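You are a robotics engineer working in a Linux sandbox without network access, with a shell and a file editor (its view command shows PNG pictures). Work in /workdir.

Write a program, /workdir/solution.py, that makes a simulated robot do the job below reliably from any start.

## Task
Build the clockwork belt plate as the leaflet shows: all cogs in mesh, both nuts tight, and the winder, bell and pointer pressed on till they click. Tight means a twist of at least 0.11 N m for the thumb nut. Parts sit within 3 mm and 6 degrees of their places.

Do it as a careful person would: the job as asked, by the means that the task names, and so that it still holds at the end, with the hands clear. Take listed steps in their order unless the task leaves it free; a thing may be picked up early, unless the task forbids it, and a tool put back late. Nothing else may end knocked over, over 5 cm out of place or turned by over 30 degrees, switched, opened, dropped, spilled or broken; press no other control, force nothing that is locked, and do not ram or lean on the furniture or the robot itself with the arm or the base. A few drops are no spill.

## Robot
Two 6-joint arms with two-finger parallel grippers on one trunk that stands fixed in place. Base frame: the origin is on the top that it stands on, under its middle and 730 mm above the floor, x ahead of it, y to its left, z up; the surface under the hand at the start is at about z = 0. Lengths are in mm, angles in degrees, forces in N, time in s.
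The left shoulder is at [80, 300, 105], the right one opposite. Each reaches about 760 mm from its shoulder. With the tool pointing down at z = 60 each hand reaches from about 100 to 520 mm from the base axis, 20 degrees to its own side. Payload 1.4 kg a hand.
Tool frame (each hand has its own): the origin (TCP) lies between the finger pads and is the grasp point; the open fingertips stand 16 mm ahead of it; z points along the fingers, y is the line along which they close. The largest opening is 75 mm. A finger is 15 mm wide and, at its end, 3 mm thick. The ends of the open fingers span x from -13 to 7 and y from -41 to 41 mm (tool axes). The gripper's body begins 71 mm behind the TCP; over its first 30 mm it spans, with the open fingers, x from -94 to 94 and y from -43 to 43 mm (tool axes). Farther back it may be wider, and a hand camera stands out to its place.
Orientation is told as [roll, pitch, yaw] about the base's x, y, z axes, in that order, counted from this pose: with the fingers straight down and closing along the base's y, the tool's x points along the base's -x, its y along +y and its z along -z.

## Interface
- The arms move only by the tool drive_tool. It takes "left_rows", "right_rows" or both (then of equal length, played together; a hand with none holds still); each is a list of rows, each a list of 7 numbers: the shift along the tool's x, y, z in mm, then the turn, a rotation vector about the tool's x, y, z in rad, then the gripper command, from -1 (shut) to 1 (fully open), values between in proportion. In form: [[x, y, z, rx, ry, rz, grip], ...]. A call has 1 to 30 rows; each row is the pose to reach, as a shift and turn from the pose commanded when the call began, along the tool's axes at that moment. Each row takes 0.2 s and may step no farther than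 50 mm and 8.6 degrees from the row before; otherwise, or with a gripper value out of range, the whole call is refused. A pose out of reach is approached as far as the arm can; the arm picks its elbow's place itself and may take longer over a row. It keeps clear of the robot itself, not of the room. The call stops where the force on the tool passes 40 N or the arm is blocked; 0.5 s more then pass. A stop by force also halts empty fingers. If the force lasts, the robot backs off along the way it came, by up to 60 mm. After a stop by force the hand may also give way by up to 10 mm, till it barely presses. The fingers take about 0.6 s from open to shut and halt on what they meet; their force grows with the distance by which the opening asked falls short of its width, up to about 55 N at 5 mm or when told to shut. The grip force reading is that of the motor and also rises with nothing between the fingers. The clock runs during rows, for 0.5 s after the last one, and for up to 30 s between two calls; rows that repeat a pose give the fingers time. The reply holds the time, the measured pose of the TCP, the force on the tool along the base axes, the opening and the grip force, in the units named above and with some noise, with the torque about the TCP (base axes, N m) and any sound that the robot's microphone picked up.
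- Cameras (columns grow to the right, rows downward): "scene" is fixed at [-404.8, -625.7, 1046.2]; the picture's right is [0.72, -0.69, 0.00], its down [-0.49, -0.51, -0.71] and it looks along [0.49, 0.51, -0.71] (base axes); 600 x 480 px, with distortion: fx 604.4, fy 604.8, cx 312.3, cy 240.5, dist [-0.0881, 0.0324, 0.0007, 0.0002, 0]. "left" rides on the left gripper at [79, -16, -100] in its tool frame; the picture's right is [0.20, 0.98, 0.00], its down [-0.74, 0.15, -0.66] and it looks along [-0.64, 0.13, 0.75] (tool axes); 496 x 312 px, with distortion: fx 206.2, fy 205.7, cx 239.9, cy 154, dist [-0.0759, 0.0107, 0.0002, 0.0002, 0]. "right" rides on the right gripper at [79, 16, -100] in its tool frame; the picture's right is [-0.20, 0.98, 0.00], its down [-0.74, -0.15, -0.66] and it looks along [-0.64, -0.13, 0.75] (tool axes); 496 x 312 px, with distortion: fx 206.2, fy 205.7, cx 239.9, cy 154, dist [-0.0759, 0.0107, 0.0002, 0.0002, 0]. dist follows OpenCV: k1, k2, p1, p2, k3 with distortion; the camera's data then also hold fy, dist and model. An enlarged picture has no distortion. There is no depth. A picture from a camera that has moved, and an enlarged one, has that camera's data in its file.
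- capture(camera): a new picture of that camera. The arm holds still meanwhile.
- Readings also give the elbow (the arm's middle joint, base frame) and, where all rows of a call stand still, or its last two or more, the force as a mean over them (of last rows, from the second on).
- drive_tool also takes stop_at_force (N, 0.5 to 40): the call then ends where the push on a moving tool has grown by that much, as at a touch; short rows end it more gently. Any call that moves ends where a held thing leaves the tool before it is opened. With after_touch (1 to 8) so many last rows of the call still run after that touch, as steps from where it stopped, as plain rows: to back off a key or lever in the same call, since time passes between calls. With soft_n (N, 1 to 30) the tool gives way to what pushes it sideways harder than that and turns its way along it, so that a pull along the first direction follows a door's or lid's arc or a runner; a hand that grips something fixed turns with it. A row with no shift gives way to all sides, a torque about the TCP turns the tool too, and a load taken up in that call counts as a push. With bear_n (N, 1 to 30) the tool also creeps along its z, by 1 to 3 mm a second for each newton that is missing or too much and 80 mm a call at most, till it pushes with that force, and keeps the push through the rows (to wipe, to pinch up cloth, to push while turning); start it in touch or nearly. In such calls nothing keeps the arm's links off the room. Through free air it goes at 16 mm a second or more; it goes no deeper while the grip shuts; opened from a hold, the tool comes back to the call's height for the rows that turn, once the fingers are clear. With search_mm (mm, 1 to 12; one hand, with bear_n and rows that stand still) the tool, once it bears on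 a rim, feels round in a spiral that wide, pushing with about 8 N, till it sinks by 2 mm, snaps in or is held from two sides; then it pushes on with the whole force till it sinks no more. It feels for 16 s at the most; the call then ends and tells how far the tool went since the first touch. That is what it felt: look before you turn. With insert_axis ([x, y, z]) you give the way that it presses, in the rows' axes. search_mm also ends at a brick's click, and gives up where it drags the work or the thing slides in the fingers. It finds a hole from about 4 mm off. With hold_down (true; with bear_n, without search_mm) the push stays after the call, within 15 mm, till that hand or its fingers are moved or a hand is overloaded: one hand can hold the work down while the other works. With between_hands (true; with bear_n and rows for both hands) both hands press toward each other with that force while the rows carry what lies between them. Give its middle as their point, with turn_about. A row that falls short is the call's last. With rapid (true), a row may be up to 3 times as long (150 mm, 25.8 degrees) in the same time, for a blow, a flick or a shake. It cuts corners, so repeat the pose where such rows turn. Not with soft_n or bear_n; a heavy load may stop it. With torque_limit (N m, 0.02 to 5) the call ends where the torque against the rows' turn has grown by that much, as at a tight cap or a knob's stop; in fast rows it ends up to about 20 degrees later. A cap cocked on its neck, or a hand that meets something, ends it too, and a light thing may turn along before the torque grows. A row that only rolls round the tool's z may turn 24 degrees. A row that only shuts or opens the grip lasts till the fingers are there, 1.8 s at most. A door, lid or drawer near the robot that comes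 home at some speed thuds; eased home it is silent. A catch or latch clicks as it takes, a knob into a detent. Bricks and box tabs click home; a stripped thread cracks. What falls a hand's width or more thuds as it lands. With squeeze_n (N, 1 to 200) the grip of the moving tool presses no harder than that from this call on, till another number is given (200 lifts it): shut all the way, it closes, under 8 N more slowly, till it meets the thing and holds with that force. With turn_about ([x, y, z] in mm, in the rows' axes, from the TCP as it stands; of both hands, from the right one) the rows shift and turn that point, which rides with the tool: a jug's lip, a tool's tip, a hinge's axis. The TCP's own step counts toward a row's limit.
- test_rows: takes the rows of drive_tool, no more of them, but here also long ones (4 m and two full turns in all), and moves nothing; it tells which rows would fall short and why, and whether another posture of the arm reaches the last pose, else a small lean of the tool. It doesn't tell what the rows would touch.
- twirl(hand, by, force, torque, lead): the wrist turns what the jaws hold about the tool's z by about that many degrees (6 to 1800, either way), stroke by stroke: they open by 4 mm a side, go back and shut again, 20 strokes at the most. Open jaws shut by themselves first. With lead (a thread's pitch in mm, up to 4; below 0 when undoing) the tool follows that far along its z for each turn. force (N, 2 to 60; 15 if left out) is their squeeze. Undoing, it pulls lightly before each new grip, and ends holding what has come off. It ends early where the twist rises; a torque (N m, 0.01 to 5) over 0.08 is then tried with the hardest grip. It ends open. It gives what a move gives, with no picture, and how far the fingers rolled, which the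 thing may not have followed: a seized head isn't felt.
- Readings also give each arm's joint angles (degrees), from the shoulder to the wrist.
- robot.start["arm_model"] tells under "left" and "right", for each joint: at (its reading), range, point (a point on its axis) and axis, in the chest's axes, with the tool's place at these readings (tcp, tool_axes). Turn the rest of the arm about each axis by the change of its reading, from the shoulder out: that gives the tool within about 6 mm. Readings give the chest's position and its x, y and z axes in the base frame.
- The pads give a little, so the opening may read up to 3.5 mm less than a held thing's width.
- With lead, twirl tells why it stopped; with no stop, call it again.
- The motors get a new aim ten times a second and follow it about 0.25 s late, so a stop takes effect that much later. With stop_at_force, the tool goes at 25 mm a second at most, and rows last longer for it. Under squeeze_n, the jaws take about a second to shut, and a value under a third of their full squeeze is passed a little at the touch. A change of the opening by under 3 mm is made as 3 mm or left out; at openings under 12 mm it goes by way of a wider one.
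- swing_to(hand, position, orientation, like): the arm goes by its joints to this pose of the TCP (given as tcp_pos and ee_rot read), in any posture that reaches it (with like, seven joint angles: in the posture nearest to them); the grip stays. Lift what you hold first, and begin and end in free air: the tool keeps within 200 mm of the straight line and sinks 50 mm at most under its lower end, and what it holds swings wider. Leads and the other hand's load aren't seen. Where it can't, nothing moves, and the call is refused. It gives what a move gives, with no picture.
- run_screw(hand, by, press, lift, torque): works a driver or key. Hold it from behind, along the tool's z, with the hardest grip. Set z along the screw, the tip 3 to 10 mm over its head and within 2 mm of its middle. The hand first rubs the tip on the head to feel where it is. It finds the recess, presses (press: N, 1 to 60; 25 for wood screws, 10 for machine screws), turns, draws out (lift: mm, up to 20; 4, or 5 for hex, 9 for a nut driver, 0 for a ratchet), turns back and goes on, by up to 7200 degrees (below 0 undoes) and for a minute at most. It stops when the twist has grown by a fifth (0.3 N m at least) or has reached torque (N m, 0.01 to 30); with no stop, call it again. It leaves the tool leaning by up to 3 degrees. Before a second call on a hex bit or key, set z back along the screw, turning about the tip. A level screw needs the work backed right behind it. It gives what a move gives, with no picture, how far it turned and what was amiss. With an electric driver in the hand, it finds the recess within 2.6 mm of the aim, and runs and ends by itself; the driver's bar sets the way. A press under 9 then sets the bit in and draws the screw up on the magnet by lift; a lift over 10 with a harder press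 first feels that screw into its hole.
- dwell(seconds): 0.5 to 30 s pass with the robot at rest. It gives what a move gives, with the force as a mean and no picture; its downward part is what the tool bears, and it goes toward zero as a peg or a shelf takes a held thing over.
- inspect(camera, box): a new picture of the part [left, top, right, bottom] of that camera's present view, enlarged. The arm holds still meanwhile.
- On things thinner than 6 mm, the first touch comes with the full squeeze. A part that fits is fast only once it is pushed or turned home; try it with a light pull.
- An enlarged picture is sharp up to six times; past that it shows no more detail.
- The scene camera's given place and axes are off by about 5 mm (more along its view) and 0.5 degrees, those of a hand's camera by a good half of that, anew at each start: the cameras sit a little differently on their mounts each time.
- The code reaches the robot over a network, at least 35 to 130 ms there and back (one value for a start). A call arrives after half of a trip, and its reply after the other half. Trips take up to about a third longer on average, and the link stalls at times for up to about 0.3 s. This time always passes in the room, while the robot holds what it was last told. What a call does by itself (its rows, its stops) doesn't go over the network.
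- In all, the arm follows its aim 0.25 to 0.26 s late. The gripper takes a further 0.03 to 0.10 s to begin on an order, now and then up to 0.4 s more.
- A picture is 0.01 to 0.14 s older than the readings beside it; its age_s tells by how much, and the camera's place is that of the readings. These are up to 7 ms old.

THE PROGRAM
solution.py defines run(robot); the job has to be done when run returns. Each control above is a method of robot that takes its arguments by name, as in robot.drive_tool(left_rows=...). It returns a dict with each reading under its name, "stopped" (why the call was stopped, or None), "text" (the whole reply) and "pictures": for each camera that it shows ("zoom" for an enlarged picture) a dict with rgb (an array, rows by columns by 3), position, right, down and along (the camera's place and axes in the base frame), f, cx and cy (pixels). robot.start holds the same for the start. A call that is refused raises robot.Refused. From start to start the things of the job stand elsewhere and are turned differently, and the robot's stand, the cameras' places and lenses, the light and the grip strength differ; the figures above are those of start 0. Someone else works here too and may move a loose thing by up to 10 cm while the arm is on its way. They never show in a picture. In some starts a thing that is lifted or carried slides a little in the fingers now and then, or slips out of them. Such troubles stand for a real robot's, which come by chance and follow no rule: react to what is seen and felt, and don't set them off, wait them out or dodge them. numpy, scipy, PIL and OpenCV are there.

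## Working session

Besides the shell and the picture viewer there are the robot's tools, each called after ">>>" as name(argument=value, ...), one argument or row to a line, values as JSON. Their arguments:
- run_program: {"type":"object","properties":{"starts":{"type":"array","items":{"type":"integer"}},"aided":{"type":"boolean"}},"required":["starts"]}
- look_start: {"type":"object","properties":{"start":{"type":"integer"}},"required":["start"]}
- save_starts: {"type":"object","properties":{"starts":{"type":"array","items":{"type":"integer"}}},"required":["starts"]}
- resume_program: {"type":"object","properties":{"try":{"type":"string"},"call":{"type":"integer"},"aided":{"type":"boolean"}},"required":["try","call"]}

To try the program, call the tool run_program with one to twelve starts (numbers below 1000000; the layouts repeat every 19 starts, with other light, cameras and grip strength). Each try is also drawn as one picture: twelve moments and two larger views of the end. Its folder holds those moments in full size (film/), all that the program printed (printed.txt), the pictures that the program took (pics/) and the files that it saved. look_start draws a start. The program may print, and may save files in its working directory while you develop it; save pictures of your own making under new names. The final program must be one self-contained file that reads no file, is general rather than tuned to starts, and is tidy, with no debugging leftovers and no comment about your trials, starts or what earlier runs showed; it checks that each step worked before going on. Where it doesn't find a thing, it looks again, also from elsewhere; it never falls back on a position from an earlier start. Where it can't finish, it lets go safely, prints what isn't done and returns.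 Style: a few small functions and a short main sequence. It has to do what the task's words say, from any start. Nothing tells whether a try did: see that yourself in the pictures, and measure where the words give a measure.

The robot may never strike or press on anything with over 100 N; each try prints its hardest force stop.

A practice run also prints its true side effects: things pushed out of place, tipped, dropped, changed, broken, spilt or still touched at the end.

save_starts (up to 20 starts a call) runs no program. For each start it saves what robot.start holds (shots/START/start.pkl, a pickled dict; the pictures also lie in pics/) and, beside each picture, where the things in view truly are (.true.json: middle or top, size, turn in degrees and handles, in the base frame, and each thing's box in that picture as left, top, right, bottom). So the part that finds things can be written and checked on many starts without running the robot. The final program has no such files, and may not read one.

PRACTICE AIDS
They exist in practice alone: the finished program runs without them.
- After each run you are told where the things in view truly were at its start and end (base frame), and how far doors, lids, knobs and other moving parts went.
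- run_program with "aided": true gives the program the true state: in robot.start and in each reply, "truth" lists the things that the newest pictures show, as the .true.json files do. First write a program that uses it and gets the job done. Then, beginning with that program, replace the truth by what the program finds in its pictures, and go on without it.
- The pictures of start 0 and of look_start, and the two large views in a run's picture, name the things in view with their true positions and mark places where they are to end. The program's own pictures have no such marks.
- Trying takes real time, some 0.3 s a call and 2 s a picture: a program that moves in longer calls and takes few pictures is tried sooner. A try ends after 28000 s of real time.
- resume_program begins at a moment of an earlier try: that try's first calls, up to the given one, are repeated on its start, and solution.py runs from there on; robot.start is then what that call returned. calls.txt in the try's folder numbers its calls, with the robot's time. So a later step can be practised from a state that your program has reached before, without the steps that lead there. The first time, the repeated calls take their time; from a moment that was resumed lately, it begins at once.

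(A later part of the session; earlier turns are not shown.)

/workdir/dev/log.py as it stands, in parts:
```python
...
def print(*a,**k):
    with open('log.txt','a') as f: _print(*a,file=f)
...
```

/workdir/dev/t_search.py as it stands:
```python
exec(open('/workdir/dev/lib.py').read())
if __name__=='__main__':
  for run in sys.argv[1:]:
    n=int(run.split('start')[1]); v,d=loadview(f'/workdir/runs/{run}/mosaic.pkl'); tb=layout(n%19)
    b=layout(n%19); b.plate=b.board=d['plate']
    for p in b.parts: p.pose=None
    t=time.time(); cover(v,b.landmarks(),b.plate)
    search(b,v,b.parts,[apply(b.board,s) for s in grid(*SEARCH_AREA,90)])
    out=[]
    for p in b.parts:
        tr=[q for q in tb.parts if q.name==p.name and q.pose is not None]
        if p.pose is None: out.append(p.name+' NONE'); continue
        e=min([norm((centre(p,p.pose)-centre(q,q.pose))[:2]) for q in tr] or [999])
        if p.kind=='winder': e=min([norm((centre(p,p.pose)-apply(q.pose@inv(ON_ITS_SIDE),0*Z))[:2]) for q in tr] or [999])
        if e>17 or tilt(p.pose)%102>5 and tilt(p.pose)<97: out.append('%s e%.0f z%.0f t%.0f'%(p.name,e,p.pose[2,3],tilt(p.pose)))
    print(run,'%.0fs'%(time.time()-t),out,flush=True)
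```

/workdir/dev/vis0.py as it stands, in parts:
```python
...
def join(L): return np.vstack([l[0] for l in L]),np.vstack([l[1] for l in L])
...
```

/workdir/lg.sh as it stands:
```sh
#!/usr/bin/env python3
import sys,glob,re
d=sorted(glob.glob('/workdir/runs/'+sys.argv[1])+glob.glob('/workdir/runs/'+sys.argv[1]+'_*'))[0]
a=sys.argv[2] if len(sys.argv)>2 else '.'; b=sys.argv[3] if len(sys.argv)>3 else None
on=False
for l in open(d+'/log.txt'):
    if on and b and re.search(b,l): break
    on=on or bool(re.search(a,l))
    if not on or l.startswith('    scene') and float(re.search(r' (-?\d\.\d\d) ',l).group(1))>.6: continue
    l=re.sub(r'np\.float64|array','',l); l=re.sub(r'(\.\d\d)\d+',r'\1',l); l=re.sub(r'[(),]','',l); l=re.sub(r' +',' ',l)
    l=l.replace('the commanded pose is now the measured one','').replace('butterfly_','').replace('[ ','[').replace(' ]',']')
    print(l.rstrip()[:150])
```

>>> run_program(
  starts=[19,21,22,24,25,26,27,29,31,32,33,34],
)

```text
start 19: the program ran to its end; ended at 1032 s after 660 calls; force stops 0; side effects: none; picture: runs/026_start19/film.png
truly, at the start (base frame, mm): belt plate middle [317.0, 50.0, 36.0], turned -90.0 degrees; large gold cog middle [346.0, -292.0, 18.0], turned 28.0 degrees; copper double cog middle [344.0, -144.0, 22.0], turned -35.0 degrees; middle silver cog middle [112.0, 117.0, 8.0], turned 74.0 degrees; gold double cog middle [345.0, 215.0, 22.0], turned 92.0 degrees; single copper cog middle [453.0, 315.0, 18.0], turned -167.0 degrees; small silver cog middle [462.0, -240.0, 18.0], turned -97.0 degrees; cream collar middle [498.0, 238.0, 14.0], turned -21.0 degrees; bridge bar middle [455.0, 50.0, 22.0], turned -90.0 degrees; black pillar middle [275.0, 367.0, 23.0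], turned -168.0 degrees; black pillar middle [486.0, 40.0, 23.0], turned -126.0 degrees; thumb nut middle [498.0, 175.0, 16.0], turned 14.0 degrees; thumb nut middle [103.0, -144.0, 7.0], turned -120.0 degrees; butterfly winder middle [227.0, -215.0, 14.0], turned -142.0 degrees; silver bell middle [252.0, 321.0, 18.0], turned 29.0 degrees; red pointer middle [485.0, -161.0, 16.0], turned 117.0 degrees
truly, at the end (base frame, mm): belt plate middle [436.0, 167.0, 42.0], turned -23.0 degrees; large gold cog middle [382.0, 177.0, 36.0], turned 159.0 degrees; copper double cog middle [404.0, 216.0, 35.0], turned 66.0 degrees; middle silver cog middle [446.0, 199.0, 40.0], turned 160.0 degrees; gold double cog middle [476.0, 185.0, 35.0], turned 152.0 degrees; single copper cog middle [465.0, 141.0, 36.0], turned -148.0 degrees; small silver cog middle [500.0, 121.0, 37.0], turned -25.0 degrees; cream collar middle [445.0, 198.0, 27.0], turned 18.0 degrees; bridge bar middle [441.0, 203.0, 51.0], turned -23.0 degrees; black pillar middle [370.0, 231.0, 35.0], turned -148.0 degrees; black pillar middle [510.0, 171.0, 35.0], turned -71.0 degrees; thumb nut middle [511.0, 174.0, 66.0], turned 3.0 degrees; thumb nut middle [103.0, -144.0, 7.0], turned -120.0 degrees; butterfly winder middle [227.0, -215.0, 14.0], turned -142.0 degrees; silver bell middle [252.0, 321.0, 18.0], turned 29.0 degrees; red pointer middle [485.0, -161.0, 16.0], turned 117.0 degrees
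fitted 0010001010XXXXX

start 21: the program ran to its end; ended at 1416 s after 917 calls; force stops 0; side effects: none; picture: runs/026_start21/film.png
truly, at the start (base frame, mm): belt plate middle [317.0, 250.0, 36.0], turned -90.0 degrees; large gold cog middle [372.0, 84.0, 18.0], turned -73.0 degrees; copper double cog middle [58.0, 126.0, 13.0], turned 108.0 degrees; gold double cog middle [345.0, 415.0, 22.0], turned 92.0 degrees; single copper cog middle [491.0, 426.0, 18.0], turned 176.0 degrees; small silver cog middle [288.0, -36.0, 18.0], turned 103.0 degrees; cream collar middle [495.0, 181.0, 14.0], turned -111.0 degrees; bridge bar middle [455.0, 250.0, 22.0], turned -90.0 degrees; black pillar middle [344.0, 566.0, 23.0], turned 27.0 degrees; black pillar middle [250.0, 84.0, 23.0], turned 98.0 degrees; thumb nut middle [438.0, 529.0, 16.0], turned 132.0 degrees; thumb nut middle [468.0, 93.0, 16.0], turned 69.0 degrees; butterfly winder middle [358.0, -73.0, 14.0], turned 32.0 degrees; silver bell middle [502.0, 284.0, 18.0], turned -108.0 degrees; red pointer middle [495.0, 48.0, 16.0], turned -78.0 degrees; green project board middle [370.0, 250.0, 10.0], turned -90.0 degrees
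truly, at the end (base frame, mm): belt plate middle [323.0, 250.0, 36.0], turned -90.0 degrees; large gold cog middle [311.0, 304.0, 29.0], turned -43.0 degrees; copper double cog middle [356.0, 299.0, 33.0], turned 171.0 degrees; middle silver cog middle [356.0, 253.0, 38.0], turned -148.0 degrees; gold double cog middle [355.0, 220.0, 33.0], turned 73.0 degrees; single copper cog middle [311.0, 213.0, 29.0], turned 138.0 degrees; small silver cog middle [306.0, 172.0, 29.0], turned 128.0 degrees; cream collar middle [356.0, 253.0, 25.0], turned -67.0 degrees; bridge bar middle [356.0, 260.0, 49.0], turned -91.0 degrees; black pillar middle [355.0, 184.0, 33.0], turned -33.0 degrees; black pillar middle [356.0, 336.0, 33.0], turned 157.0 degrees; thumb nut middle [355.0, 184.0, 58.0], turned 36.0 degrees; thumb nut middle [356.0, 336.0, 58.0], turned 17.0 degrees; butterfly winder middle [311.0, 304.0, 55.0], turned 89.0 degrees; silver bell middle [311.0, 212.0, 47.0], turned -119.0 degrees; red pointer middle [307.0, 165.0, 45.0], turned -86.0 degrees
fitted 100000000000001

start 22: the program ran to its end; ended at 1317 s after 936 calls; force stops 0; side effects: none; picture: runs/026_start22/film.png
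truly, at the start (base frame, mm): belt plate middle [317.0, 150.0, 36.0], turned -90.0 degrees; large gold cog middle [200.0, -119.0, 17.0], turned 176.0 degrees; copper double cog middle [357.0, -29.0, 22.0], turned 136.0 degrees; middle silver cog middle [265.0, 320.0, 17.0], turned 22.0 degrees; gold double cog middle [190.0, 366.0, 18.0], turned 106.0 degrees; single copper cog middle [278.0, 434.0, 18.0], turned -166.0 degrees; small silver cog middle [491.0, -35.0, 18.0], turned -146.0 degrees; cream collar middle [380.0, 424.0, 14.0], turned 41.0 degrees; bridge bar middle [455.0, 150.0, 22.0], turned -90.0 degrees; black pillar middle [423.0, 366.0, 23.0], turned 117.0 degrees; black pillar middle [375.0, -161.0, 23.0], turned 59.0 degrees; thumb nut middle [511.0, 276.0, 16.0], turned -126.0 degrees; butterfly winder middle [487.0, -132.0, 14.0], turned -115.0 degrees; silver bell middle [434.0, 412.0, 18.0], turned 74.0 degrees; red pointer middle [236.0, -190.0, 16.0], turned -91.0 degrees; green project board middle [370.0, 150.0, 10.0], turned -90.0 degrees
truly, at the end (base frame, mm): belt plate middle [320.0, 153.0, 36.0], turned -88.0 degrees; large gold cog middle [305.0, 206.0, 29.0], turned -129.0 degrees; copper double cog middle [351.0, 203.0, 33.0], turned 149.0 degrees; middle silver cog middle [353.0, 158.0, 38.0], turned 22.0 degrees; gold double cog middle [354.0, 125.0, 33.0], turned -11.0 degrees; single copper cog middle [309.0, 115.0, 29.0], turned 140.0 degrees; small silver cog middle [307.0, 75.0, 29.0], turned -134.0 degrees; cream collar middle [353.0, 158.0, 25.0], turned -5.0 degrees; bridge bar middle [352.0, 164.0, 49.0], turned -88.0 degrees; black pillar middle [350.0, 240.0, 33.0], turned 104.0 degrees; black pillar middle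 [355.0, 88.0, 33.0], turned 72.0 degrees; thumb nut middle [349.0, 240.0, 58.0], turned -99.0 degrees; thumb nut middle [355.0, 88.0, 63.0], turned -115.0 degrees; butterfly winder middle [487.0, -132.0, 14.0], turned -115.0 degrees; silver bell middle [434.0, 412.0, 18.0], turned 74.0 degrees; red pointer middle [236.0, -190.0, 16.0], turned -91.0 degrees
fitted 000000102X1XXXX

start 24: the program ran to its end; ended at 1558 s after 1048 calls; force stops 0; side effects: none; picture: runs/026_start24/film.png
truly, at the start (base frame, mm): belt plate middle [317.0, 150.0, 36.0], turned -90.0 degrees; large gold cog middle [402.0, -177.0, 18.0], turned -47.0 degrees; copper double cog middle [216.0, 0.0, 22.0], turned 169.0 degrees; middle silver cog middle [199.0, 322.0, 15.0], turned -180.0 degrees; gold double cog middle [345.0, 315.0, 22.0], turned 92.0 degrees; single copper cog middle [257.0, 449.0, 18.0], turned -72.0 degrees; small silver cog middle [296.0, 3.0, 18.0], turned 141.0 degrees; cream collar middle [494.0, 209.0, 14.0], turned 48.0 degrees; bridge bar middle [455.0, 150.0, 22.0], turned -90.0 degrees; black pillar middle [422.0, -55.0, 23.0], turned -75.0 degrees; black pillar middle [521.0, -82.0, 23.0], turned 61.0 degrees; thumb nut middle [490.0, 399.0, 16.0], turned 40.0 degrees; thumb nut middle [428.0, -88.0, 16.0], turned -176.0 degrees; butterfly winder middle [252.0, -163.0, 14.0], turned 147.0 degrees; silver bell middle [370.0, 469.0, 18.0], turned -148.0 degrees; red pointer middle [369.0, -103.0, 16.0], turned -133.0 degrees
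truly, at the end (base frame, mm): belt plate middle [334.0, 142.0, 36.0], turned -99.0 degrees; large gold cog middle [331.0, 198.0, 29.0], turned -23.0 degrees; copper double cog middle [375.0, 186.0, 33.0], turned -157.0 degrees; middle silver cog middle [368.0, 140.0, 38.0], turned 108.0 degrees; gold double cog middle [362.0, 108.0, 33.0], turned 37.0 degrees; single copper cog middle [317.0, 107.0, 29.0], turned -154.0 degrees; small silver cog middle [306.0, 68.0, 29.0], turned 142.0 degrees; cream collar middle [368.0, 140.0, 25.0], turned 15.0 degrees; bridge bar middle [369.0, 147.0, 49.0], turned -99.0 degrees; black pillar middle [356.0, 72.0, 33.0], turned 66.0 degrees; thumb nut middle [356.0, 72.0, 58.0], turned -85.0 degrees; thumb nut middle [381.0, 222.0, 58.0], turned 172.0 degrees; butterfly winder middle [331.0, 197.0, 55.0], turned 80.0 degrees; silver bell middle [317.0, 107.0, 47.0], turned 148.0 degrees; red pointer middle [305.0, 61.0, 45.0], turned -100.0 degrees
fitted 000000000000200

start 25: the program ran to its end; ended at 1676 s after 1093 calls; force stops 0; side effects: none; picture: runs/026_start25/film.png
truly, at the start (base frame, mm): belt plate middle [317.0, -50.0, 36.0], turned -90.0 degrees; large gold cog middle [340.0, -396.0, 18.0], turned 168.0 degrees; copper double cog middle [309.0, -205.0, 22.0], turned -108.0 degrees; middle silver cog middle [106.0, 74.0, 8.0], turned -34.0 degrees; gold double cog middle [345.0, 115.0, 22.0], turned 92.0 degrees; single copper cog middle [276.0, 287.0, 18.0], turned -3.0 degrees; small silver cog middle [253.0, -361.0, 18.0], turned -132.0 degrees; cream collar middle [449.0, 95.0, 14.0], turned -11.0 degrees; bridge bar middle [455.0, -50.0, 22.0], turned -90.0 degrees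; black pillar middle [429.0, 172.0, 23.0], turned -15.0 degrees; black pillar middle [374.0, -187.0, 23.0], turned -122.0 degrees; thumb nut middle [233.0, 217.0, 16.0], turned 48.0 degrees; thumb nut middle [447.0, -298.0, 16.0], turned -170.0 degrees; butterfly winder middle [457.0, -209.0, 14.0], turned -156.0 degrees; silver bell middle [509.0, -42.0, 18.0], turned 8.0 degrees; red pointer middle [454.0, -250.0, 16.0], turned 127.0 degrees
truly, at the end (base frame, mm): belt plate middle [324.0, -45.0, 36.0], turned -93.0 degrees; large gold cog middle [314.0, 9.0, 29.0], turned -138.0 degrees; copper double cog middle [360.0, 2.0, 33.0], turned -90.0 degrees; middle silver cog middle [357.0, -44.0, 38.0], turned -75.0 degrees; gold double cog middle [355.0, -77.0, 33.0], turned 57.0 degrees; single copper cog middle [310.0, -82.0, 29.0], turned -52.0 degrees; small silver cog middle [303.0, -122.0, 29.0], turned -98.0 degrees; cream collar middle [357.0, -44.0, 25.0], turned -59.0 degrees; bridge bar middle [358.0, -37.0, 49.0], turned -93.0 degrees; black pillar middle [353.0, -113.0, 33.0], turned -60.0 degrees; thumb nut middle [362.0, 39.0, 58.0], turned -11.0 degrees; thumb nut middle [353.0, -113.0, 58.0], turned -177.0 degrees; butterfly winder middle [315.0, 9.0, 55.0], turned 88.0 degrees; silver bell middle [310.0, -82.0, 47.0], turned 25.0 degrees; red pointer middle [304.0, -129.0, 45.0], turned -90.0 degrees
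fitted 000000010200000

start 26: the program ran to its end; ended at 2098 s after 1080 calls; force stops 0; side effects: none; picture: runs/026_start26/film.png
truly, at the start (base frame, mm): belt plate middle [267.0, 200.0, 36.0], turned -90.0 degrees; large gold cog middle [295.0, 25.0, 18.0], turned 36.0 degrees; copper double cog middle [115.0, 56.0, 13.0], turned 87.0 degrees; middle silver cog middle [215.0, 370.0, 17.0], turned 22.0 degrees; gold double cog middle [295.0, 365.0, 22.0], turned 92.0 degrees; single copper cog middle [280.0, 543.0, 18.0], turned 23.0 degrees; small silver cog middle [316.0, -65.0, 18.0], turned 74.0 degrees; cream collar middle [390.0, 500.0, 14.0], turned -158.0 degrees; bridge bar middle [405.0, 200.0, 22.0], turned -90.0 degrees; black pillar middle [356.0, -128.0, 23.0], turned 84.0 degrees; thumb nut middle [450.0, 396.0, 16.0], turned 70.0 degrees; thumb nut middle [189.0, 26.0, 16.0], turned 70.0 degrees; butterfly winder middle [413.0, -92.0, 14.0], turned 180.0 degrees; red pointer middle [461.0, 277.0, 16.0], turned 38.0 degrees; green project board middle [320.0, 200.0, 10.0], turned -90.0 degrees; clockwork leaflet middle [593.0, 147.0, 133.0], turned -91.0 degrees
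truly, at the end (base frame, mm): belt plate middle [269.0, 200.0, 36.0], turned -91.0 degrees; large gold cog middle [258.0, 254.0, 29.0], turned 76.0 degrees; copper double cog middle [303.0, 249.0, 33.0], turned 113.0 degrees; middle silver cog middle [302.0, 203.0, 38.0], turned -30.0 degrees; gold double cog middle [302.0, 170.0, 33.0], turned 27.0 degrees; single copper cog middle [257.0, 163.0, 29.0], turned -42.0 degrees; small silver cog middle [252.0, 123.0, 29.0], turned 97.0 degrees; cream collar middle [302.0, 203.0, 25.0], turned 149.0 degrees; bridge bar middle [302.0, 209.0, 49.0], turned -91.0 degrees; black pillar middle [301.0, 133.0, 33.0], turned 147.0 degrees; black pillar middle [303.0, 285.0, 33.0], turned 84.0 degrees; thumb nut middle [301.0, 134.0, 58.0], turned -7.0 degrees; thumb nut middle [303.0, 286.0, 58.0], turned 93.0 degrees; red pointer middle [461.0, 277.0, 16.0], turned 38.0 degrees
fitted 001042003000XXX

start 27: the program ran to its end; ended at 440 s after 267 calls; force stops 0; side effects: none; picture: runs/026_start27/film.png
truly, at the start (base frame, mm): belt plate middle [317.0, 50.0, 36.0], turned -90.0 degrees; large gold cog middle [352.0, -169.0, 18.0], turned -63.0 degrees; copper double cog middle [241.0, -105.0, 22.0], turned 16.0 degrees; middle silver cog middle [265.0, 220.0, 17.0], turned 22.0 degrees; gold double cog middle [194.0, 260.0, 19.0], turned 86.0 degrees; single copper cog middle [404.0, 361.0, 18.0], turned 111.0 degrees; small silver cog middle [425.0, -253.0, 18.0], turned -61.0 degrees; cream collar middle [411.0, -66.0, 14.0], turned -177.0 degrees; bridge bar middle [455.0, 50.0, 22.0], turned -90.0 degrees; black pillar middle [261.0, 379.0, 23.0], turned 94.0 degrees; black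 pillar middle [106.0, -113.0, 14.0], turned -141.0 degrees; thumb nut middle [321.0, 281.0, 16.0], turned 164.0 degrees; thumb nut middle [494.0, -142.0, 16.0], turned -18.0 degrees; butterfly winder middle [262.0, -210.0, 14.0], turned 117.0 degrees; silver bell middle [477.0, 342.0, 18.0], turned 47.0 degrees; red pointer middle [301.0, -274.0, 16.0], turned 52.0 degrees
truly, at the end (base frame, mm): belt plate middle [317.0, 50.0, 36.0], turned -90.0 degrees; large gold cog middle [305.0, 104.0, 29.0], turned -26.0 degrees; copper double cog middle [350.0, 99.0, 33.0], turned 46.0 degrees; middle silver cog middle [265.0, 221.0, 17.0], turned 29.0 degrees; gold double cog middle [194.0, 260.0, 19.0], turned 86.0 degrees; single copper cog middle [404.0, 361.0, 18.0], turned 111.0 degrees; small silver cog middle [425.0, -253.0, 18.0], turned -61.0 degrees; bridge bar middle [455.0, 50.0, 22.0], turned -90.0 degrees; black pillar middle [261.0, 379.0, 23.0], turned 94.0 degrees; black pillar middle [106.0, -113.0, 14.0], turned -141.0 degrees; thumb nut middle [321.0, 281.0, 16.0], turned 164.0 degrees; thumb nut middle [494.0, -142.0, 16.0], turned -18.0 degrees; butterfly winder middle [262.0, -210.0, 14.0], turned 117.0 degrees; silver bell middle [477.0, 342.0, 18.0], turned 47.0 degrees; red pointer middle [301.0, -274.0, 16.0], turned 52.0 degrees
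fitted 000XXXXXXXXXXXX

start 29: the program ran to its end; ended at 1456 s after 976 calls; force stops 0; side effects: none; picture: runs/026_start29/film.png
truly, at the start (base frame, mm): belt plate middle [317.0, 150.0, 36.0], turned -90.0 degrees; large gold cog middle [414.0, -159.0, 18.0], turned -6.0 degrees; copper double cog middle [193.0, -41.0, 18.0], turned 105.0 degrees; middle silver cog middle [146.0, 215.0, 8.0], turned -106.0 degrees; gold double cog middle [345.0, 315.0, 22.0], turned 92.0 degrees; single copper cog middle [361.0, 449.0, 18.0], turned -79.0 degrees; small silver cog middle [378.0, -76.0, 18.0], turned -41.0 degrees; cream collar middle [497.0, 157.0, 14.0], turned 102.0 degrees; bridge bar middle [455.0, 150.0, 22.0], turned -90.0 degrees; black pillar middle [422.0, 461.0, 23.0], turned -80.0 degrees; black pillar middle [323.0, -37.0, 23.0], turned 103.0 degrees; thumb nut middle [510.0, 100.0, 16.0], turned -8.0 degrees; thumb nut middle [268.0, -183.0, 16.0], turned 39.0 degrees; butterfly winder middle [501.0, 196.0, 14.0], turned 158.0 degrees; silver bell middle [498.0, 348.0, 18.0], turned -71.0 degrees; red pointer middle [433.0, 274.0, 16.0], turned -116.0 degrees
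truly, at the end (base frame, mm): belt plate middle [325.0, 149.0, 36.0], turned -90.0 degrees; large gold cog middle [312.0, 203.0, 29.0], turned 33.0 degrees; copper double cog middle [358.0, 199.0, 33.0], turned 176.0 degrees; middle silver cog middle [358.0, 153.0, 38.0], turned -106.0 degrees; gold double cog middle [358.0, 120.0, 33.0], turned 45.0 degrees; single copper cog middle [313.0, 112.0, 29.0], turned -145.0 degrees; small silver cog middle [309.0, 72.0, 29.0], turned -85.0 degrees; cream collar middle [358.0, 153.0, 25.0], turned 148.0 degrees; bridge bar middle [358.0, 160.0, 49.0], turned -90.0 degrees; black pillar middle [358.0, 83.0, 33.0], turned -141.0 degrees; black pillar middle [357.0, 235.0, 33.0], turned 59.0 degrees; thumb nut middle [358.0, 83.0, 58.0], turned -1.0 degrees; thumb nut middle [357.0, 235.0, 58.0], turned 54.0 degrees; butterfly winder middle [312.0, 203.0, 55.0], turned 90.0 degrees; silver bell middle [313.0, 112.0, 47.0], turned -112.0 degrees; red pointer middle [309.0, 65.0, 45.0], turned -87.0 degrees
fitted 000000000000100

start 31: the program ran to its end; ended at 1927 s after 1269 calls; force stops 0; side effects: none; picture: runs/026_start31/film.png
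truly, at the start (base frame, mm): belt plate middle [317.0, 50.0, 36.0], turned -90.0 degrees; large gold cog middle [345.0, -125.0, 18.0], turned 36.0 degrees; copper double cog middle [324.0, -300.0, 22.0], turned -42.0 degrees; middle silver cog middle [282.0, 255.0, 17.0], turned 89.0 degrees; gold double cog middle [189.0, 238.0, 18.0], turned -12.0 degrees; single copper cog middle [381.0, 382.0, 18.0], turned 106.0 degrees; small silver cog middle [432.0, -205.0, 18.0], turned -89.0 degrees; cream collar middle [493.0, 136.0, 14.0], turned -127.0 degrees; bridge bar middle [455.0, 50.0, 22.0], turned -90.0 degrees; black pillar middle [474.0, 341.0, 23.0], turned -70.0 degrees; black pillar middle [499.0, 84.0, 23.0], turned -134.0 degrees; thumb nut middle [491.0, 177.0, 16.0], turned 12.0 degrees; thumb nut middle [192.0, -148.0, 7.0], turned 169.0 degrees; butterfly winder middle [424.0, -69.0, 14.0], turned 165.0 degrees; silver bell middle [196.0, 315.0, 15.0], turned 63.0 degrees; red pointer middle [475.0, -96.0, 16.0], turned 38.0 degrees
truly, at the end (base frame, mm): belt plate middle [354.0, 64.0, 36.0], turned -74.0 degrees; large gold cog middle [327.0, 112.0, 29.0], turned 92.0 degrees; copper double cog middle [372.0, 121.0, 33.0], turned -69.0 degrees; middle silver cog middle [385.0, 77.0, 38.0], turned 80.0 degrees; gold double cog middle [394.0, 46.0, 33.0], turned -138.0 degrees; single copper cog middle [354.0, 25.0, 29.0], turned 51.0 degrees; small silver cog middle [361.0, -15.0, 29.0], turned -41.0 degrees; cream collar middle [385.0, 77.0, 25.0], turned -104.0 degrees; bridge bar middle [383.0, 83.0, 49.0], turned -74.0 degrees; black pillar middle [361.0, 156.0, 33.0], turned -84.0 degrees; black pillar middle [404.0, 10.0, 33.0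], turned -131.0 degrees; thumb nut middle [405.0, 10.0, 58.0], turned -144.0 degrees; thumb nut middle [362.0, 156.0, 58.0], turned 121.0 degrees; butterfly winder middle [327.0, 112.0, 55.0], turned 106.0 degrees; silver bell middle [354.0, 25.0, 47.0], turned -146.0 degrees; red pointer middle [363.0, -21.0, 45.0], turned -74.0 degrees
fitted 021000000003000

start 32: the program ran to its end; ended at 1525 s after 1010 calls; force stops 0; side effects: none; picture: runs/026_start32/film.png
truly, at the start (base frame, mm): belt plate middle [317.0, -150.0, 36.0], turned -90.0 degrees; large gold cog middle [399.0, -364.0, 19.0], turned -133.0 degrees; copper double cog middle [193.0, -413.0, 18.0], turned 11.0 degrees; middle silver cog middle [272.0, 40.0, 17.0], turned -5.0 degrees; gold double cog middle [122.0, -42.0, 13.0], turned -54.0 degrees; single copper cog middle [343.0, 141.0, 18.0], turned -94.0 degrees; small silver cog middle [405.0, -237.0, 18.0], turned -94.0 degrees; cream collar middle [526.0, 85.0, 14.0], turned 76.0 degrees; bridge bar middle [455.0, -150.0, 22.0], turned -90.0 degrees; black pillar middle [463.0, -264.0, 23.0], turned -114.0 degrees; black pillar middle [320.0, -424.0, 23.0], turned 18.0 degrees; thumb nut middle [386.0, 50.0, 16.0], turned 18.0 degrees; thumb nut middle [500.0, -101.0, 16.0], turned -152.0 degrees; butterfly winder middle [504.0, -314.0, 14.0], turned -118.0 degrees; silver bell middle [215.0, 109.0, 18.0], turned -54.0 degrees; red pointer middle [479.0, -437.0, 16.0], turned 155.0 degrees
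truly, at the end (base frame, mm): belt plate middle [317.0, -152.0, 36.0], turned -91.0 degrees; large gold cog middle [306.0, -98.0, 29.0], turned -94.0 degrees; copper double cog middle [351.0, -103.0, 33.0], turned 124.0 degrees; middle silver cog middle [350.0, -149.0, 38.0], turned -23.0 degrees; gold double cog middle [349.0, -182.0, 33.0], turned -129.0 degrees; single copper cog middle [304.0, -189.0, 29.0], turned -115.0 degrees; small silver cog middle [299.0, -229.0, 29.0], turned -81.0 degrees; cream collar middle [350.0, -149.0, 25.0], turned 48.0 degrees; bridge bar middle [350.0, -142.0, 49.0], turned -92.0 degrees; black pillar middle [352.0, -67.0, 33.0], turned -92.0 degrees; black pillar middle [348.0, -218.0, 33.0], turned 65.0 degrees; thumb nut middle [352.0, -66.0, 58.0], turned 69.0 degrees; thumb nut middle [348.0, -218.0, 58.0], turned 46.0 degrees; butterfly winder middle [306.0, -98.0, 55.0], turned 90.0 degrees; silver bell middle [304.0, -189.0, 47.0], turned -103.0 degrees; red pointer middle [299.0, -236.0, 45.0], turned -92.0 degrees
fitted 000000000000002

start 33: the program ran to its end; ended at 1882 s after 1222 calls; force stops 1, the hardest at 40 N; side effects: none; picture: runs/026_start33/film.png
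truly, at the start (base frame, mm): belt plate middle [317.0, 100.0, 36.0], turned -90.0 degrees; large gold cog middle [345.0, -75.0, 18.0], turned 36.0 degrees; copper double cog middle [463.0, -92.0, 22.0], turned -79.0 degrees; middle silver cog middle [265.0, 270.0, 17.0], turned 22.0 degrees; gold double cog middle [345.0, 265.0, 22.0], turned 92.0 degrees; single copper cog middle [300.0, 394.0, 18.0], turned 15.0 degrees; small silver cog middle [267.0, -191.0, 18.0], turned -85.0 degrees; cream collar middle [525.0, 345.0, 14.0], turned 8.0 degrees; bridge bar middle [455.0, 100.0, 22.0], turned -90.0 degrees; black pillar middle [393.0, 384.0, 23.0], turned -2.0 degrees; black pillar middle [355.0, -207.0, 23.0], turned 125.0 degrees; thumb nut middle [438.0, 404.0, 16.0], turned -131.0 degrees; thumb nut middle [217.0, -188.0, 16.0], turned -146.0 degrees; butterfly winder middle [537.0, -150.0, 10.0], turned -103.0 degrees; silver bell middle [208.0, 362.0, 18.0], turned 27.0 degrees; red pointer middle [405.0, -218.0, 16.0], turned -177.0 degrees
truly, at the end (base frame, mm): belt plate middle [321.0, 104.0, 36.0], turned -87.0 degrees; large gold cog middle [306.0, 157.0, 29.0], turned 65.0 degrees; copper double cog middle [351.0, 155.0, 33.0], turned -30.0 degrees; middle silver cog middle [354.0, 109.0, 38.0], turned 22.0 degrees; gold double cog middle [356.0, 76.0, 33.0], turned 65.0 degrees; single copper cog middle [311.0, 66.0, 29.0], turned -45.0 degrees; small silver cog middle [309.0, 26.0, 29.0], turned -71.0 degrees; cream collar middle [354.0, 109.0, 25.0], turned -25.0 degrees; bridge bar middle [354.0, 116.0, 49.0], turned -87.0 degrees; black pillar middle [350.0, 192.0, 33.0], turned -29.0 degrees; black pillar middle [371.0, 31.0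, 26.0], turned -166.0 degrees; thumb nut middle [357.0, 40.0, 57.0], turned 5.0 degrees; thumb nut middle [350.0, 191.0, 58.0], turned -131.0 degrees; butterfly winder middle [306.0, 157.0, 55.0], turned 94.0 degrees; silver bell middle [311.0, 66.0, 47.0], turned -29.0 degrees; red pointer middle [309.0, 19.0, 45.0], turned -90.0 degrees
fitted 00001000X000304

start 34: the program ran to its end; ended at 1978 s after 1328 calls; force stops 0; side effects: none; picture: runs/026_start34/film.png
truly, at the start (base frame, mm): belt plate middle [317.0, -50.0, 36.0], turned -90.0 degrees; large gold cog middle [234.0, -367.0, 18.0], turned 128.0 degrees; copper double cog middle [396.0, -216.0, 22.0], turned 78.0 degrees; middle silver cog middle [118.0, 55.0, 8.0], turned -17.0 degrees; gold double cog middle [345.0, 115.0, 22.0], turned 92.0 degrees; single copper cog middle [242.0, 210.0, 18.0], turned 67.0 degrees; small silver cog middle [410.0, -365.0, 18.0], turned 20.0 degrees; cream collar middle [422.0, 12.0, 14.0], turned 165.0 degrees; bridge bar middle [455.0, -50.0, 22.0], turned -90.0 degrees; black pillar middle [480.0, -241.0, 23.0], turned -171.0 degrees; black pillar middle [508.0, -201.0, 23.0], turned 151.0 degrees; thumb nut middle [240.0, 275.0, 16.0], turned -135.0 degrees; thumb nut middle [313.0, -387.0, 16.0], turned -111.0 degrees; butterfly winder middle [468.0, -317.0, 14.0], turned 152.0 degrees; silver bell middle [441.0, 167.0, 18.0], turned 153.0 degrees; red pointer middle [319.0, -258.0, 16.0], turned -16.0 degrees
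truly, at the end (base frame, mm): belt plate middle [318.0, -51.0, 36.0], turned -92.0 degrees; large gold cog middle [308.0, 4.0, 29.0], turned -172.0 degrees; copper double cog middle [353.0, -3.0, 33.0], turned 94.0 degrees; middle silver cog middle [351.0, -48.0, 38.0], turned -57.0 degrees; gold double cog middle [350.0, -81.0, 33.0], turned 63.0 degrees; single copper cog middle [305.0, -87.0, 29.0], turned 36.0 degrees; small silver cog middle [300.0, -128.0, 29.0], turned 54.0 degrees; bridge bar middle [352.0, -41.0, 49.0], turned -92.0 degrees; black pillar middle [354.0, 35.0, 33.0], turned -119.0 degrees; black pillar middle [349.0, -117.0, 33.0], turned 167.0 degrees; thumb nut middle [354.0, 34.0, 58.0], turned -166.0 degrees; thumb nut middle [349.0, -118.0, 58.0], turned -109.0 degrees; butterfly winder middle [293.0, 128.0, 14.0], turned -28.0 degrees; silver bell middle [305.0, -88.0, 47.0], turned 104.0 degrees; red pointer middle [299.0, -135.0, 45.0], turned -93.0 degrees
fitted 000000020000X00
```

```bash
cd /workdir
for s in 19 21 22 24 25 26 27 29 31 32 33 34; do echo "#### $s"; grep -h "^Setback\|^== step\|^FAILED\|Error" runs/026_start$s/log.txt | awk '/^== step/{h=$0; next} {if(h){print h; h=""}; print}' | sed 's/; the commanded pose is now the measured one//' | cut -c1-170; done
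```

```text
#### 19
== step 2 copper double cog: call 142, 702 s, sim 232
Setback: the copper double cog is not where it was.
== step 6 small silver cog: call 293, 1298 s, sim 454
Setback: the small silver cog is not where it was.
== step 8 black pillar: call 382, 1636 s, sim 592
Setback: the black pillar has not gone home.
== step 10 thumb nut: call 495, 2048 s, sim 749
Setback: the left arm stopped: stopped in row 21 (left hand): the arm was blocked (arm near the robot's body).
Setback: the left arm stopped: out of reach.
Setback: the left arm stopped: out of reach.
Setback: the left arm stopped: stopped in row 10 (left hand): the arm was blocked (arm near the robot's body).
Setback: the left arm stopped: out of reach.
FAILED thumb nut Traceback (most recent call last):
== step 11 thumb nut: call 521, 2108 s, sim 789
Setback: the left arm stopped: out of reach.
Setback: the thumb nut is not where it was.
Setback: the thumb nut is not where it was.
Setback: the left arm stopped: out of reach.
Setback: the left arm stopped: out of reach.
FAILED thumb nut Traceback (most recent call last):
#### 21
== step 0 cream collar: call 2, 3 s, sim 2
Setback: the cream collar is not where it was.
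== step 14 red pointer: call 808, 3989 s, sim 1245
Setback: the red pointer does not go on its pin.
#### 22
== step 6 small silver cog: call 225, 1115 s, sim 329
Setback: the small silver cog is not where it was.
== step 8 black pillar: call 310, 1429 s, sim 448
Setback: the black pillar does not go on its pin.
Setback: the black pillar has not gone home.
== step 9 bridge bar: call 459, 1997 s, sim 690
Setback: the bridge bar has not gone home.
Setback: the plate is not seen.
Setback: the plate is not seen.
Setback: the plate is not seen.
Setback: the plate is not seen.
FAILED bridge bar Traceback (most recent call last):
== step 10 thumb nut: call 597, 2379 s, sim 842
Setback: the plate is not seen.
== step 11 thumb nut: call 771, 3291 s, sim 1098
Setback: the plate is not seen.
Setback: the plate is not seen.
Setback: the plate is not seen.
Setback: the plate is not seen.
Setback: the plate is not seen.
FAILED thumb nut Traceback (most recent call last):
#### 24
== step 12 butterfly winder: call 732, 3454 s, sim 1082
Setback: the butterfly winder does not go on its pin.
Setback: the butterfly winder does not go on its pin.
#### 25
== step 7 black pillar: call 322, 1472 s, sim 495
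Setback: the black pillar is not seen on its pin.
== step 9 bridge bar: call 410, 1801 s, sim 630
Setback: the bridge bar does not go on its pin.
Setback: the bridge bar does not go on its pin.
#### 26
== step 2 copper double cog: call 95, 571 s, sim 165
Setback: the left arm stopped: stopped in row 5 (left hand): the held thing left the tool.
== step 4 middle silver cog: call 166, 892 s, sim 296
Setback: the middle silver cog is not where it was.
Setback: the middle silver cog is not where it was.
Setback: the middle silver cog is not where it was.
Setback: the middle silver cog is not where it was.
== step 5 single copper cog: call 269, 1396 s, sim 532
Setback: the single copper cog is not where it was.
Setback: the single copper cog is not where it was.
== step 8 black pillar: call 496, 2192 s, sim 904
Setback: the black pillar is not where it was.
Setback: the black pillar is not where it was.
Setback: the black pillar is not where it was.
== step 12 butterfly winder: call 907, 4365 s, sim 1583
Setback: there is no way to bring the butterfly winder within reach.
Setback: there is no way to bring the butterfly winder within reach.
Setback: there is no way to bring the butterfly winder within reach.
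Setback: there is no way to bring the butterfly winder within reach.
Setback: there is no way to bring the butterfly winder within reach.
FAILED butterfly winder Traceback (most recent call last):
== step 13 silver bell: call 946, 4962 s, sim 1623
Setback: the right camera does not find the plate.
Setback: the right camera does not find the plate.
Setback: the right camera does not find the plate.
Setback: the right camera does not find the plate.
Setback: the right camera does not find the plate.
FAILED silver bell Traceback (most recent call last):
#### 27
== step 3 gold double cog: call 193, 975 s, sim 320
Setback: there is no way to take the gold double cog.
Setback: there is no way to bring the gold double cog within reach.
Setback: there is no way to take the gold double cog.
Setback: there is no way to bring the gold double cog within reach.
Setback: there is no way to take the gold double cog.
FAILED gold double cog Traceback (most recent call last):
== step 4 middle silver cog: call 254, 1180 s, sim 415
FAILED middle silver cog     wishes = [(teeth, partner_yaw(*cogs[other], other_teeth, part.pin, teeth))
TypeError: unsupported operand type(s) for -: 'float' and 'NoneType'
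#### 29
== step 12 butterfly winder: call 718, 3626 s, sim 1083
Setback: the butterfly winder does not go on its pin.
#### 31
== step 1 large gold cog: call 126, 598 s, sim 182
Setback: the left arm stopped: stopped in row 6 (left hand): the held thing left the tool.
Setback: the large gold cog has not gone home.
== step 2 copper double cog: call 224, 982 s, sim 324
Setback: the right arm stopped: out of reach.
== step 11 thumb nut: call 724, 3349 s, sim 1103
Setback: the thumb nut does not go on its pin.
Setback: the left arm stopped: out of reach.
Setback: the left arm stopped: out of reach.
#### 32
== step 14 red pointer: call 751, 3868 s, sim 1145
Setback: the red pointer does not go on its pin.
Setback: the red pointer does not go on its pin.
#### 33
== step 4 middle silver cog: call 241, 1113 s, sim 366
Setback: the middle silver cog is not where it was.
== step 8 black pillar: call 400, 1684 s, sim 601
Setback: the black pillar is not seen on its pin.
Setback: the black pillar is not seen on its pin.
Setback: the black pillar is not where it was.
Setback: the black pillar is not where it was.
Setback: the black pillar is not where it was.
FAILED black pillar Traceback (most recent call last):
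== step 12 butterfly winder: call 860, 3971 s, sim 1284
Setback: the butterfly winder does not go on its pin.
Setback: the right arm stopped: stopped in row 1 (right hand): the force on the tool passed its limit at 40 N (the readings are from after the stop).
Setback: the right arm stopped: stopped in row 3 (right hand): the held thing left the tool.
== step 14 red pointer: call 1091, 5214 s, sim 1694
Setback: the plate is not seen.
Setback: the red pointer has not gone home.
Setback: the red pointer has not gone home.
Setback: the red pointer has not gone home.
#### 34
== step 7 black pillar: call 281, 1290 s, sim 423
Setback: the black pillar has not gone home.
Setback: the black pillar is not seen on its pin.
== step 12 butterfly winder: call 700, 3571 s, sim 1095
Setback: the butterfly winder does not go on its pin.
Setback: the butterfly winder does not go on its pin.
Setback: the butterfly winder does not go on its pin.
Setback: the butterfly winder does not go on its pin.
Setback: the butterfly winder does not go on its pin.
FAILED butterfly winder Traceback (most recent call last):
```

```bash
cd /workdir; cat > dev/st.py <<'EOF'
import sys,glob,re,collections
R=collections.defaultdict(list)
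for f in sorted(glob.glob(f'/workdir/runs/{sys.argv[1]}_*/log.txt')):
    s=f.split('start')[1].split('/')[0]; cur=None
    for l in open(f):
        m=re.match(r'== step (\d+) (.*):',l)
        if m: cur=[]; R[m.group(2)].append((s,cur))
        m=re.match(r'\s+depth (\S+) (\S+)',l)
        if m: cur.append(('p' if float(m.group(1))<9 else '')+'%.1f'%float(m.group(2)))
for k,v in R.items():
    if any(c for s,c in v): print(k+':',' | '.join(s+': '+' '.join(c[:int(sys.argv[2]) if len(sys.argv)>2 else 12]) for s,c in v if c))
EOF
python3 dev/st.py 026
```

```text
cream collar: 19: p2.9 -0.4 -0.1 8.8 | 21: p0.9 9.4 | 22: p1.1 9.0 | 24: p1.9 -0.2 -0.1 8.0 | 25: p-2.4 7.1 | 26: p0.2 8.0 | 27: p0.4 0.9 2.2 8.7 | 29: p1.9 0.3 0.4 7.4 | 31: p0.9 -0.0 0.2 0.2 p-0.3 0.6 1.8 1.6 0.8 7.5 | 32: p-2.4 5.6 | 33: p-0.1 0.2 -0.0 9.8 | 34: p1.1 1.3 1.4 8.6
large gold cog: 19: p-0.7 1.4 0.6 11.2 | 21: p0.5 8.9 | 22: p0.5 8.9 | 24: p-0.9 5.5 | 25: p-0.8 6.8 | 26: p0.2 9.6 | 27: p7.2 -4.3 -4.7 -4.1 p-1.0 2.5 9.0 | 29: p-0.6 4.2 10.0 | 31: p9.0 -4.5 -5.8 8.7 | 32: p0.4 8.8 | 33: p-0.1 10.2 | 34: p-1.1 6.7
copper double cog: 19: p0.6 1.4 0.9 10.6 | 21: p0.3 8.7 | 22: p0.4 0.9 10.3 | 24: p0.3 8.3 | 25: p-0.2 0.8 0.0 9.3 | 26: p-0.1 8.2 | 27: p0.4 0.8 0.9 9.8 | 29: p0.7 8.4 | 31: p-0.5 8.1 | 32: p1.0 0.1 0.3 7.8 | 33: p12.1 -1.6 -4.7 -3.9 p-0.8 1.8 19.7 | 34: p-0.0 10.4
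gold double cog: 19: p1.8 9.9 | 21: p2.0 1.6 1.2 8.6 | 22: p2.0 9.4 | 24: p1.0 1.6 1.6 8.6 | 25: p1.0 1.6 1.7 9.0 | 26: p1.0 9.1 | 29: p2.2 8.1 | 31: p3.1 8.1 | 32: p5.5 -2.2 -1.9 8.2 | 33: p1.1 0.9 0.7 9.5 | 34: p1.5 1.1 1.4 8.0
middle silver cog: 19: p2.1 11.1 | 21: p2.2 1.5 0.8 10.2 | 22: p2.2 9.8 | 24: p2.3 9.3 | 25: p1.5 0.9 9.3 | 26: p1.4 1.1 1.0 8.2 | 29: p2.1 1.5 1.3 8.7 | 31: p1.9 8.5 | 32: p2.1 0.6 1.0 8.6 | 33: p1.7 8.4 | 34: p0.7 8.0
single copper cog: 19: p2.4 -0.3 -0.8 8.0 | 21: p0.6 0.9 9.6 | 22: p0.8 9.5 | 24: p0.7 8.7 | 25: p-0.6 -0.3 0.7 10.5 | 26: p0.4 9.0 | 29: p0.7 9.0 | 31: p1.2 0.5 0.6 9.3 | 32: p-0.4 2.4 2.1 10.5 | 33: p0.1 7.9 | 34: p-1.0 10.1
small silver cog: 19: p0.8 7.0 | 21: p2.1 1.2 0.8 10.6 | 22: p1.9 0.5 0.7 8.0 | 24: p1.4 8.0 | 25: p1.3 0.8 0.9 9.9 | 26: p0.9 1.2 0.5 8.1 | 29: p0.5 1.1 1.5 8.5 | 31: p2.1 0.5 -0.1 7.9 | 32: p1.6 8.9 | 33: p0.7 1.5 10.8 | 34: p1.2 8.7
black pillar: 19: p1.2 1.9 2.4 9.5 | 19: p1.6 2.0 1.8 1.4 p0.8 7.9 | 21: p1.4 1.3 1.3 9.8 | 21: p1.4 0.8 0.6 11.0 | 22: p1.2 8.3 | 22: p-0.8 3.2 3.4 4.7 p1.9 2.5 0.3 0.2 -0.8 -0.3 p0.8 1.8 | 24: p2.2 1.1 0.5 1.3 p2.0 1.2 1.1 9.3 | 24: p0.8 5.3 6.9 | 25: p-0.2 0.4 0.1 -0.8 p0.2 8.7 | 25: p0.1 7.0 | 26: p0.7 1.5 1.2 9.2 | 26: p2.1 10.2 | 29: p2.2 1.6 1.5 1.4 p2.6 9.6 | 29: p0.8 0.1 0.2 6.5 | 31: p1.6 0.6 1.4 0.7 p1.5 0.8 1.3 0.7 0.8 9.5 | 31: p1.6 0.5 0.6 7.1 | 32: p0.4 0.7 0.2 9.3 | 32: p1.1 10.2 | 33: p0.6 1.2 1.4 9.3 | 33: p5.7 -3.0 -3.0 10.6 | 34: p0.0 1.4 0.4 9.2 | 34: p2.9 1.0 0.8 8.0
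bridge bar: 19: p3.5 -1.1 -0.3 8.7 | 21: p0.6 11.1 | 22: p0.6 0.7 0.2 0.5 p0.1 5.7 | 24: p1.7 0.7 -0.4 11.0 | 25: p2.0 1.1 1.4 1.8 p2.1 1.0 1.3 2.1 1.9 2.3 p2.2 1.6 | 26: p1.0 5.2 11.2 | 29: p1.2 8.5 | 31: p1.8 8.5 | 32: p1.0 9.6 | 33: p0.4 8.6 | 34: p1.7 0.9 11.5
thumb nut: 19: p-0.2 0.1 0.6 1.3 p5.0 -3.3 -0.5 1.1 0.8 | 21: p2.0 5.7 | 21: p1.3 5.7 | 22: p1.4 5.3 | 22: p1.1 6.6 | 24: p1.7 7.7 | 24: p2.1 0.0 -0.2 5.4 | 25: p3.5 -1.7 -2.2 2.0 p-0.2 6.0 | 25: p1.3 0.5 5.8 | 26: p1.5 5.2 | 26: p0.8 6.0 | 29: p0.1 6.7 | 29: p5.1 -2.3 -2.1 2.8 p0.1 7.1 | 31: p2.1 5.9 | 31: p1.7 0.3 0.8 0.7 p0.6 0.5 1.6 1.7 1.3 1.4 p-0.2 0.7 | 32: p-1.2 5.8 | 32: p0.2 6.0 | 33: p-0.3 6.3 | 33: p2.9 0.4 0.6 0.2 p1.6 7.0 | 34: p0.9 1.2 0.4 1.0 p0.9 6.1 | 34: p-0.4 6.5
butterfly winder: 21: p1.6 1.0 1.0 6.6 | 24: p0.2 1.7 0.4 5.1 p0.8 -0.1 1.5 -0.2 0.1 3.0 p2.1 1.0 | 25: p-0.6 2.7 2.0 6.8 | 29: p-0.4 1.9 0.7 2.4 p0.3 0.5 1.2 -0.6 -0.7 4.0 p-0.8 2.0 | 31: p0.4 8.5 | 32: p-0.3 7.6 | 33: p-1.1 3.1 2.4 1.5 p0.5 1.9 1.3 2.4 1.0 1.7 p-0.3 4.8 | 34: p-1.0 2.3 2.3 4.1 p3.3 -1.8 -1.6 -1.9 1.5 -1.7 p-1.5 2.4
silver bell: 21: p0.7 0.7 8.5 | 24: p-0.1 7.5 | 25: p-1.5 8.2 | 29: p0.6 1.1 0.0 8.8 | 31: p0.4 9.1 | 32: p-0.7 9.6 | 33: p0.0 8.6 | 34: p-1.3 0.0 1.0 7.9
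red pointer: 21: p1.1 3.2 2.2 3.4 p2.2 1.1 0.9 0.7 0.7 0.3 p1.0 9.3 | 24: p1.5 8.2 | 25: p-2.0 8.2 | 29: p2.3 3.4 1.1 8.5 | 31: p1.3 10.2 | 32: p1.2 1.7 0.9 1.7 p4.2 -1.9 -3.1 -2.2 -3.3 5.2 p0.6 1.2 | 33: p-3.3 7.7 | 34: p1.1 2.6 1.5 1.5 p1.9 1.5 0.9 8.9
```

```bash
cd /workdir; ./lg.sh 026_start22 'step 4' 'step 5'; ./lg.sh 026_start25 'step 6' 'step 7' | tail -32
```

```text
== step 4 middle silver cog: call 162 861 s sim 245
middle silver cog [269.88 326.26 8.91] left 0.97
 v044_loose_middle_silver_cog 0.84 [267.9 328.23 6.95] 1.6
 loose [267.83 328.1 6.97] -2.03
 gap [[-2.22 -0.37 0.47]] [-0.04 0.04 -0.04 0.54 -0.11 -0.] [0.7 1.55 3.07 -4.62 1.5 1.2]
 gap [[-2.01 -0.47 0.37]] [0.01 -0. 0.01 0.44 -0.03 0.24] [0.7 1.55 3.07 -4.62 1.5 1.2]
 gap [[-0.69 0.09 0.46]] [-0.03 0.26 -0.28 0.45 -0.02 -0.1] [0.7 1.55 3.07 -4.62 1.5 1.2]
 v045_held_middle_silver_cog 0.80 [2.18 0.08 0.29 0.26 0.62 -1.05]
 v046_held_middle_silver_cog 0.79 [0.36 -0.01 -0.42 -0.11 -0.47 -0.06]
 v047_plate 0.77 [321.08 156.38 0.32 0.13 0.25 -0.25] 1019
 gap [[2.47 -0.98 -1.19]] [0.1 0.18 -0.05 -0.56 0.19 -0.03] [0.7 0.35 3.85 -4.2 1.5 1.2]
 gap [[0.2 0.06 -1.95]] [0.07 0.07 0.34 -0.43 0.14 -0.06] [0.7 0.35 3.85 -4.2 1.5 1.2]
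 depth 6.5 2.23 [0.15 -0.15]
 v048_held_middle_silver_cog 0.80 [0.82 0.08 -1.25 0.01 -0.01 -0.11]
 v049_plate 0.78 [324.53 154.66 -0.45 -0.18 -0.29 -0.29] 983
 gap [[1.22 0.59 -0.04]] [-0.29 -0.03 0.03 -0.2 -0.22 -0.1] [0.7 0.35 3.84 -4.19 1.5 1.2]
 gap [[1.03 -0.06 -0.09]] [-0.02 0.26 -0.34 0.13 0.11 0.17] [0.7 0.35 3.84 -4.19 1.5 1.2]
 gap [[-0.3 -0.3 -1.51]] [0.12 0.15 0.15 -0.17 0.08 -0.08] [0.7 0.35 3.84 -4.19 1.5 1.2]
 gap [[0.05 0.19 -0.07]] [0.09 -0.25 0.32 -0.31 0.22 -0.01] [0.7 0.35 3.84 -4.19 1.5 1.2]
 depth 9 9.82 [-1.46 0.51]
 seat 0 -0.55 [-0.4 0.2 4.3]
 v050_plate 0.64 [325.43 153.61 -0.58 -0.29 -0.48 -0.44] 1120
 v051_held_middle_silver_cog 0.80 [0.83 -0.23 -1.2 -0.05 -0.12 -0.1]
 check 0.79 0.19 [0.08] 0.12 8.30
 gap [[-1.68 0.83 -0.26]] [0.07 0.25 -0.05 0.39 0.03 0.18] [0.7 1.58 3.11 -4.7 1.5 1.2]
 gap [[-1.22 0.64 -0.19]] [-0.03 0.15 -0.01 0.26 -0.08 0.09] [0.7 1.58 3.11 -4.7 1.5 1.2]
 gap [[-1.47 0.32 -0.21]] [-0.11 -0.1 0.19 0.11 -0.1 -0.09] [0.7 1.58 3.11 -4.7 1.5 1.2]
 v078_held_small_silver_cog 0.66 [1.98 -0.55 -0.25 -0.06 1.31 -5.75]
 v079_held_small_silver_cog 0.70 [-0.69 -0.21 -1.05 -0.05 -0.01 -1.23]
 v080_plate 0.69 [310.73 -50.11 -0.94 -0.26 0.28 0.24] 774
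 gap [[1.94 0.6 -2.28]] [-0.09 0.25 0.18 -0.68 0.02 -0.1] [0.7 0.58 3.63 -4.21 1.5 1.2]
 gap [[1.3 -0.23 -1.77]] [-0.1 -0.08 0.45 -0.71 0.14 0.09] [0.7 0.58 3.63 -4.21 1.5 1.2]
 depth 6.5 1.27 [1.08 -0.04]
 v081_held_small_silver_cog 0.74 [0.52 0.39 -0.25 0.22 -2.53 0.71]
 v082_plate 0.69 [314.94 -47.5 -0.44 0.05 -0.36 0.33] 744
 gap [[0.6 1.19 -0.69]] [0.19 0.2 -0.12 -0.16 0.08 -0.13] [0.7 0.57 3.62 -4.19 1.5 1.2]
 gap [[1.06 -0.25 -0.69]] [-0.04 0.33 -0.25 0.07 0.23 0.24] [0.7 0.57 3.62 -4.19 1.5 1.2]
 gap [[0.12 0.33 -1.79]] [0.05 0.24 0.12 -0.25 0.04 0.12] [0.7 0.57 3.62 -4.19 1.5 1.2]
 gap [[0.34 0.59 -1.69]] [0.03 0.19 0.14 -0.33 -0.04 0.] [0.7 0.57 3.62 -4.19 1.5 1.2]
 depth 9 0.78 [-0.08 0.78]
 v083_held_small_silver_cog 0.71 [0.72 0.08 -1.19 -0.24 0.12 -0.38]
 v084_plate 0.71 [313.87 -48.23 -0.51 -0.07 -0.3 0.37] 773
 gap [[0.29 0.6 -0.81]] [0.16 0.16 -0.03 -0.14 0.13 -0.13] [0.7 0.57 3.62 -4.19 1.5 1.2]
 gap [[-0.36 -0.59 -0.73]] [-0.03 0.29 -0.14 0.24 0.06 0.07] [0.7 0.57 3.62 -4.19 1.5 1.2]
 gap [[-0.66 0.01 -1.24]] [-0.06 0.39 -0.13 0.19 -0.25 -0.16] [0.7 0.57 3.62 -4.19 1.5 1.2]
 gap [[0.23 -0.5 -1.32]] [-0.1 0.11 0.17 -0.2 0.01 0.] [0.7 0.57 3.62 -4.19 1.5 1.2]
 depth 9 0.91 [0.63 0.25]
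 v085_held_small_silver_cog 0.74 [-0. -0.11 -0.49 -0.14 2.25 -0.34]
 v086_plate 0.69 [312.66 -49.41 -1.67 -0.2 0.08 0.31] 799
 gap [[-0.5 0.03 -1.04]] [0.04 0.13 0.1 -0.07 -0.07 -0.17] [0.7 0.61 3.61 -4.21 1.5 1.2]
 depth 9 9.91 [0.65 0.93]
 seat 0 5.43 [0.0 0.1 5.6]
 seat 0.2 0.61 [0.5 0.3 5.3]
 v087_plate 0.62 [313.8 -49. -0.16 -0.03 -0.21 -0.03] 690
 v088_held_small_silver_cog 0.74 [0.05 -0.19 0.58 -0.96 -0.51 0.53]
 check 0.73 0.30 [0.01] 1.08 40.67
```

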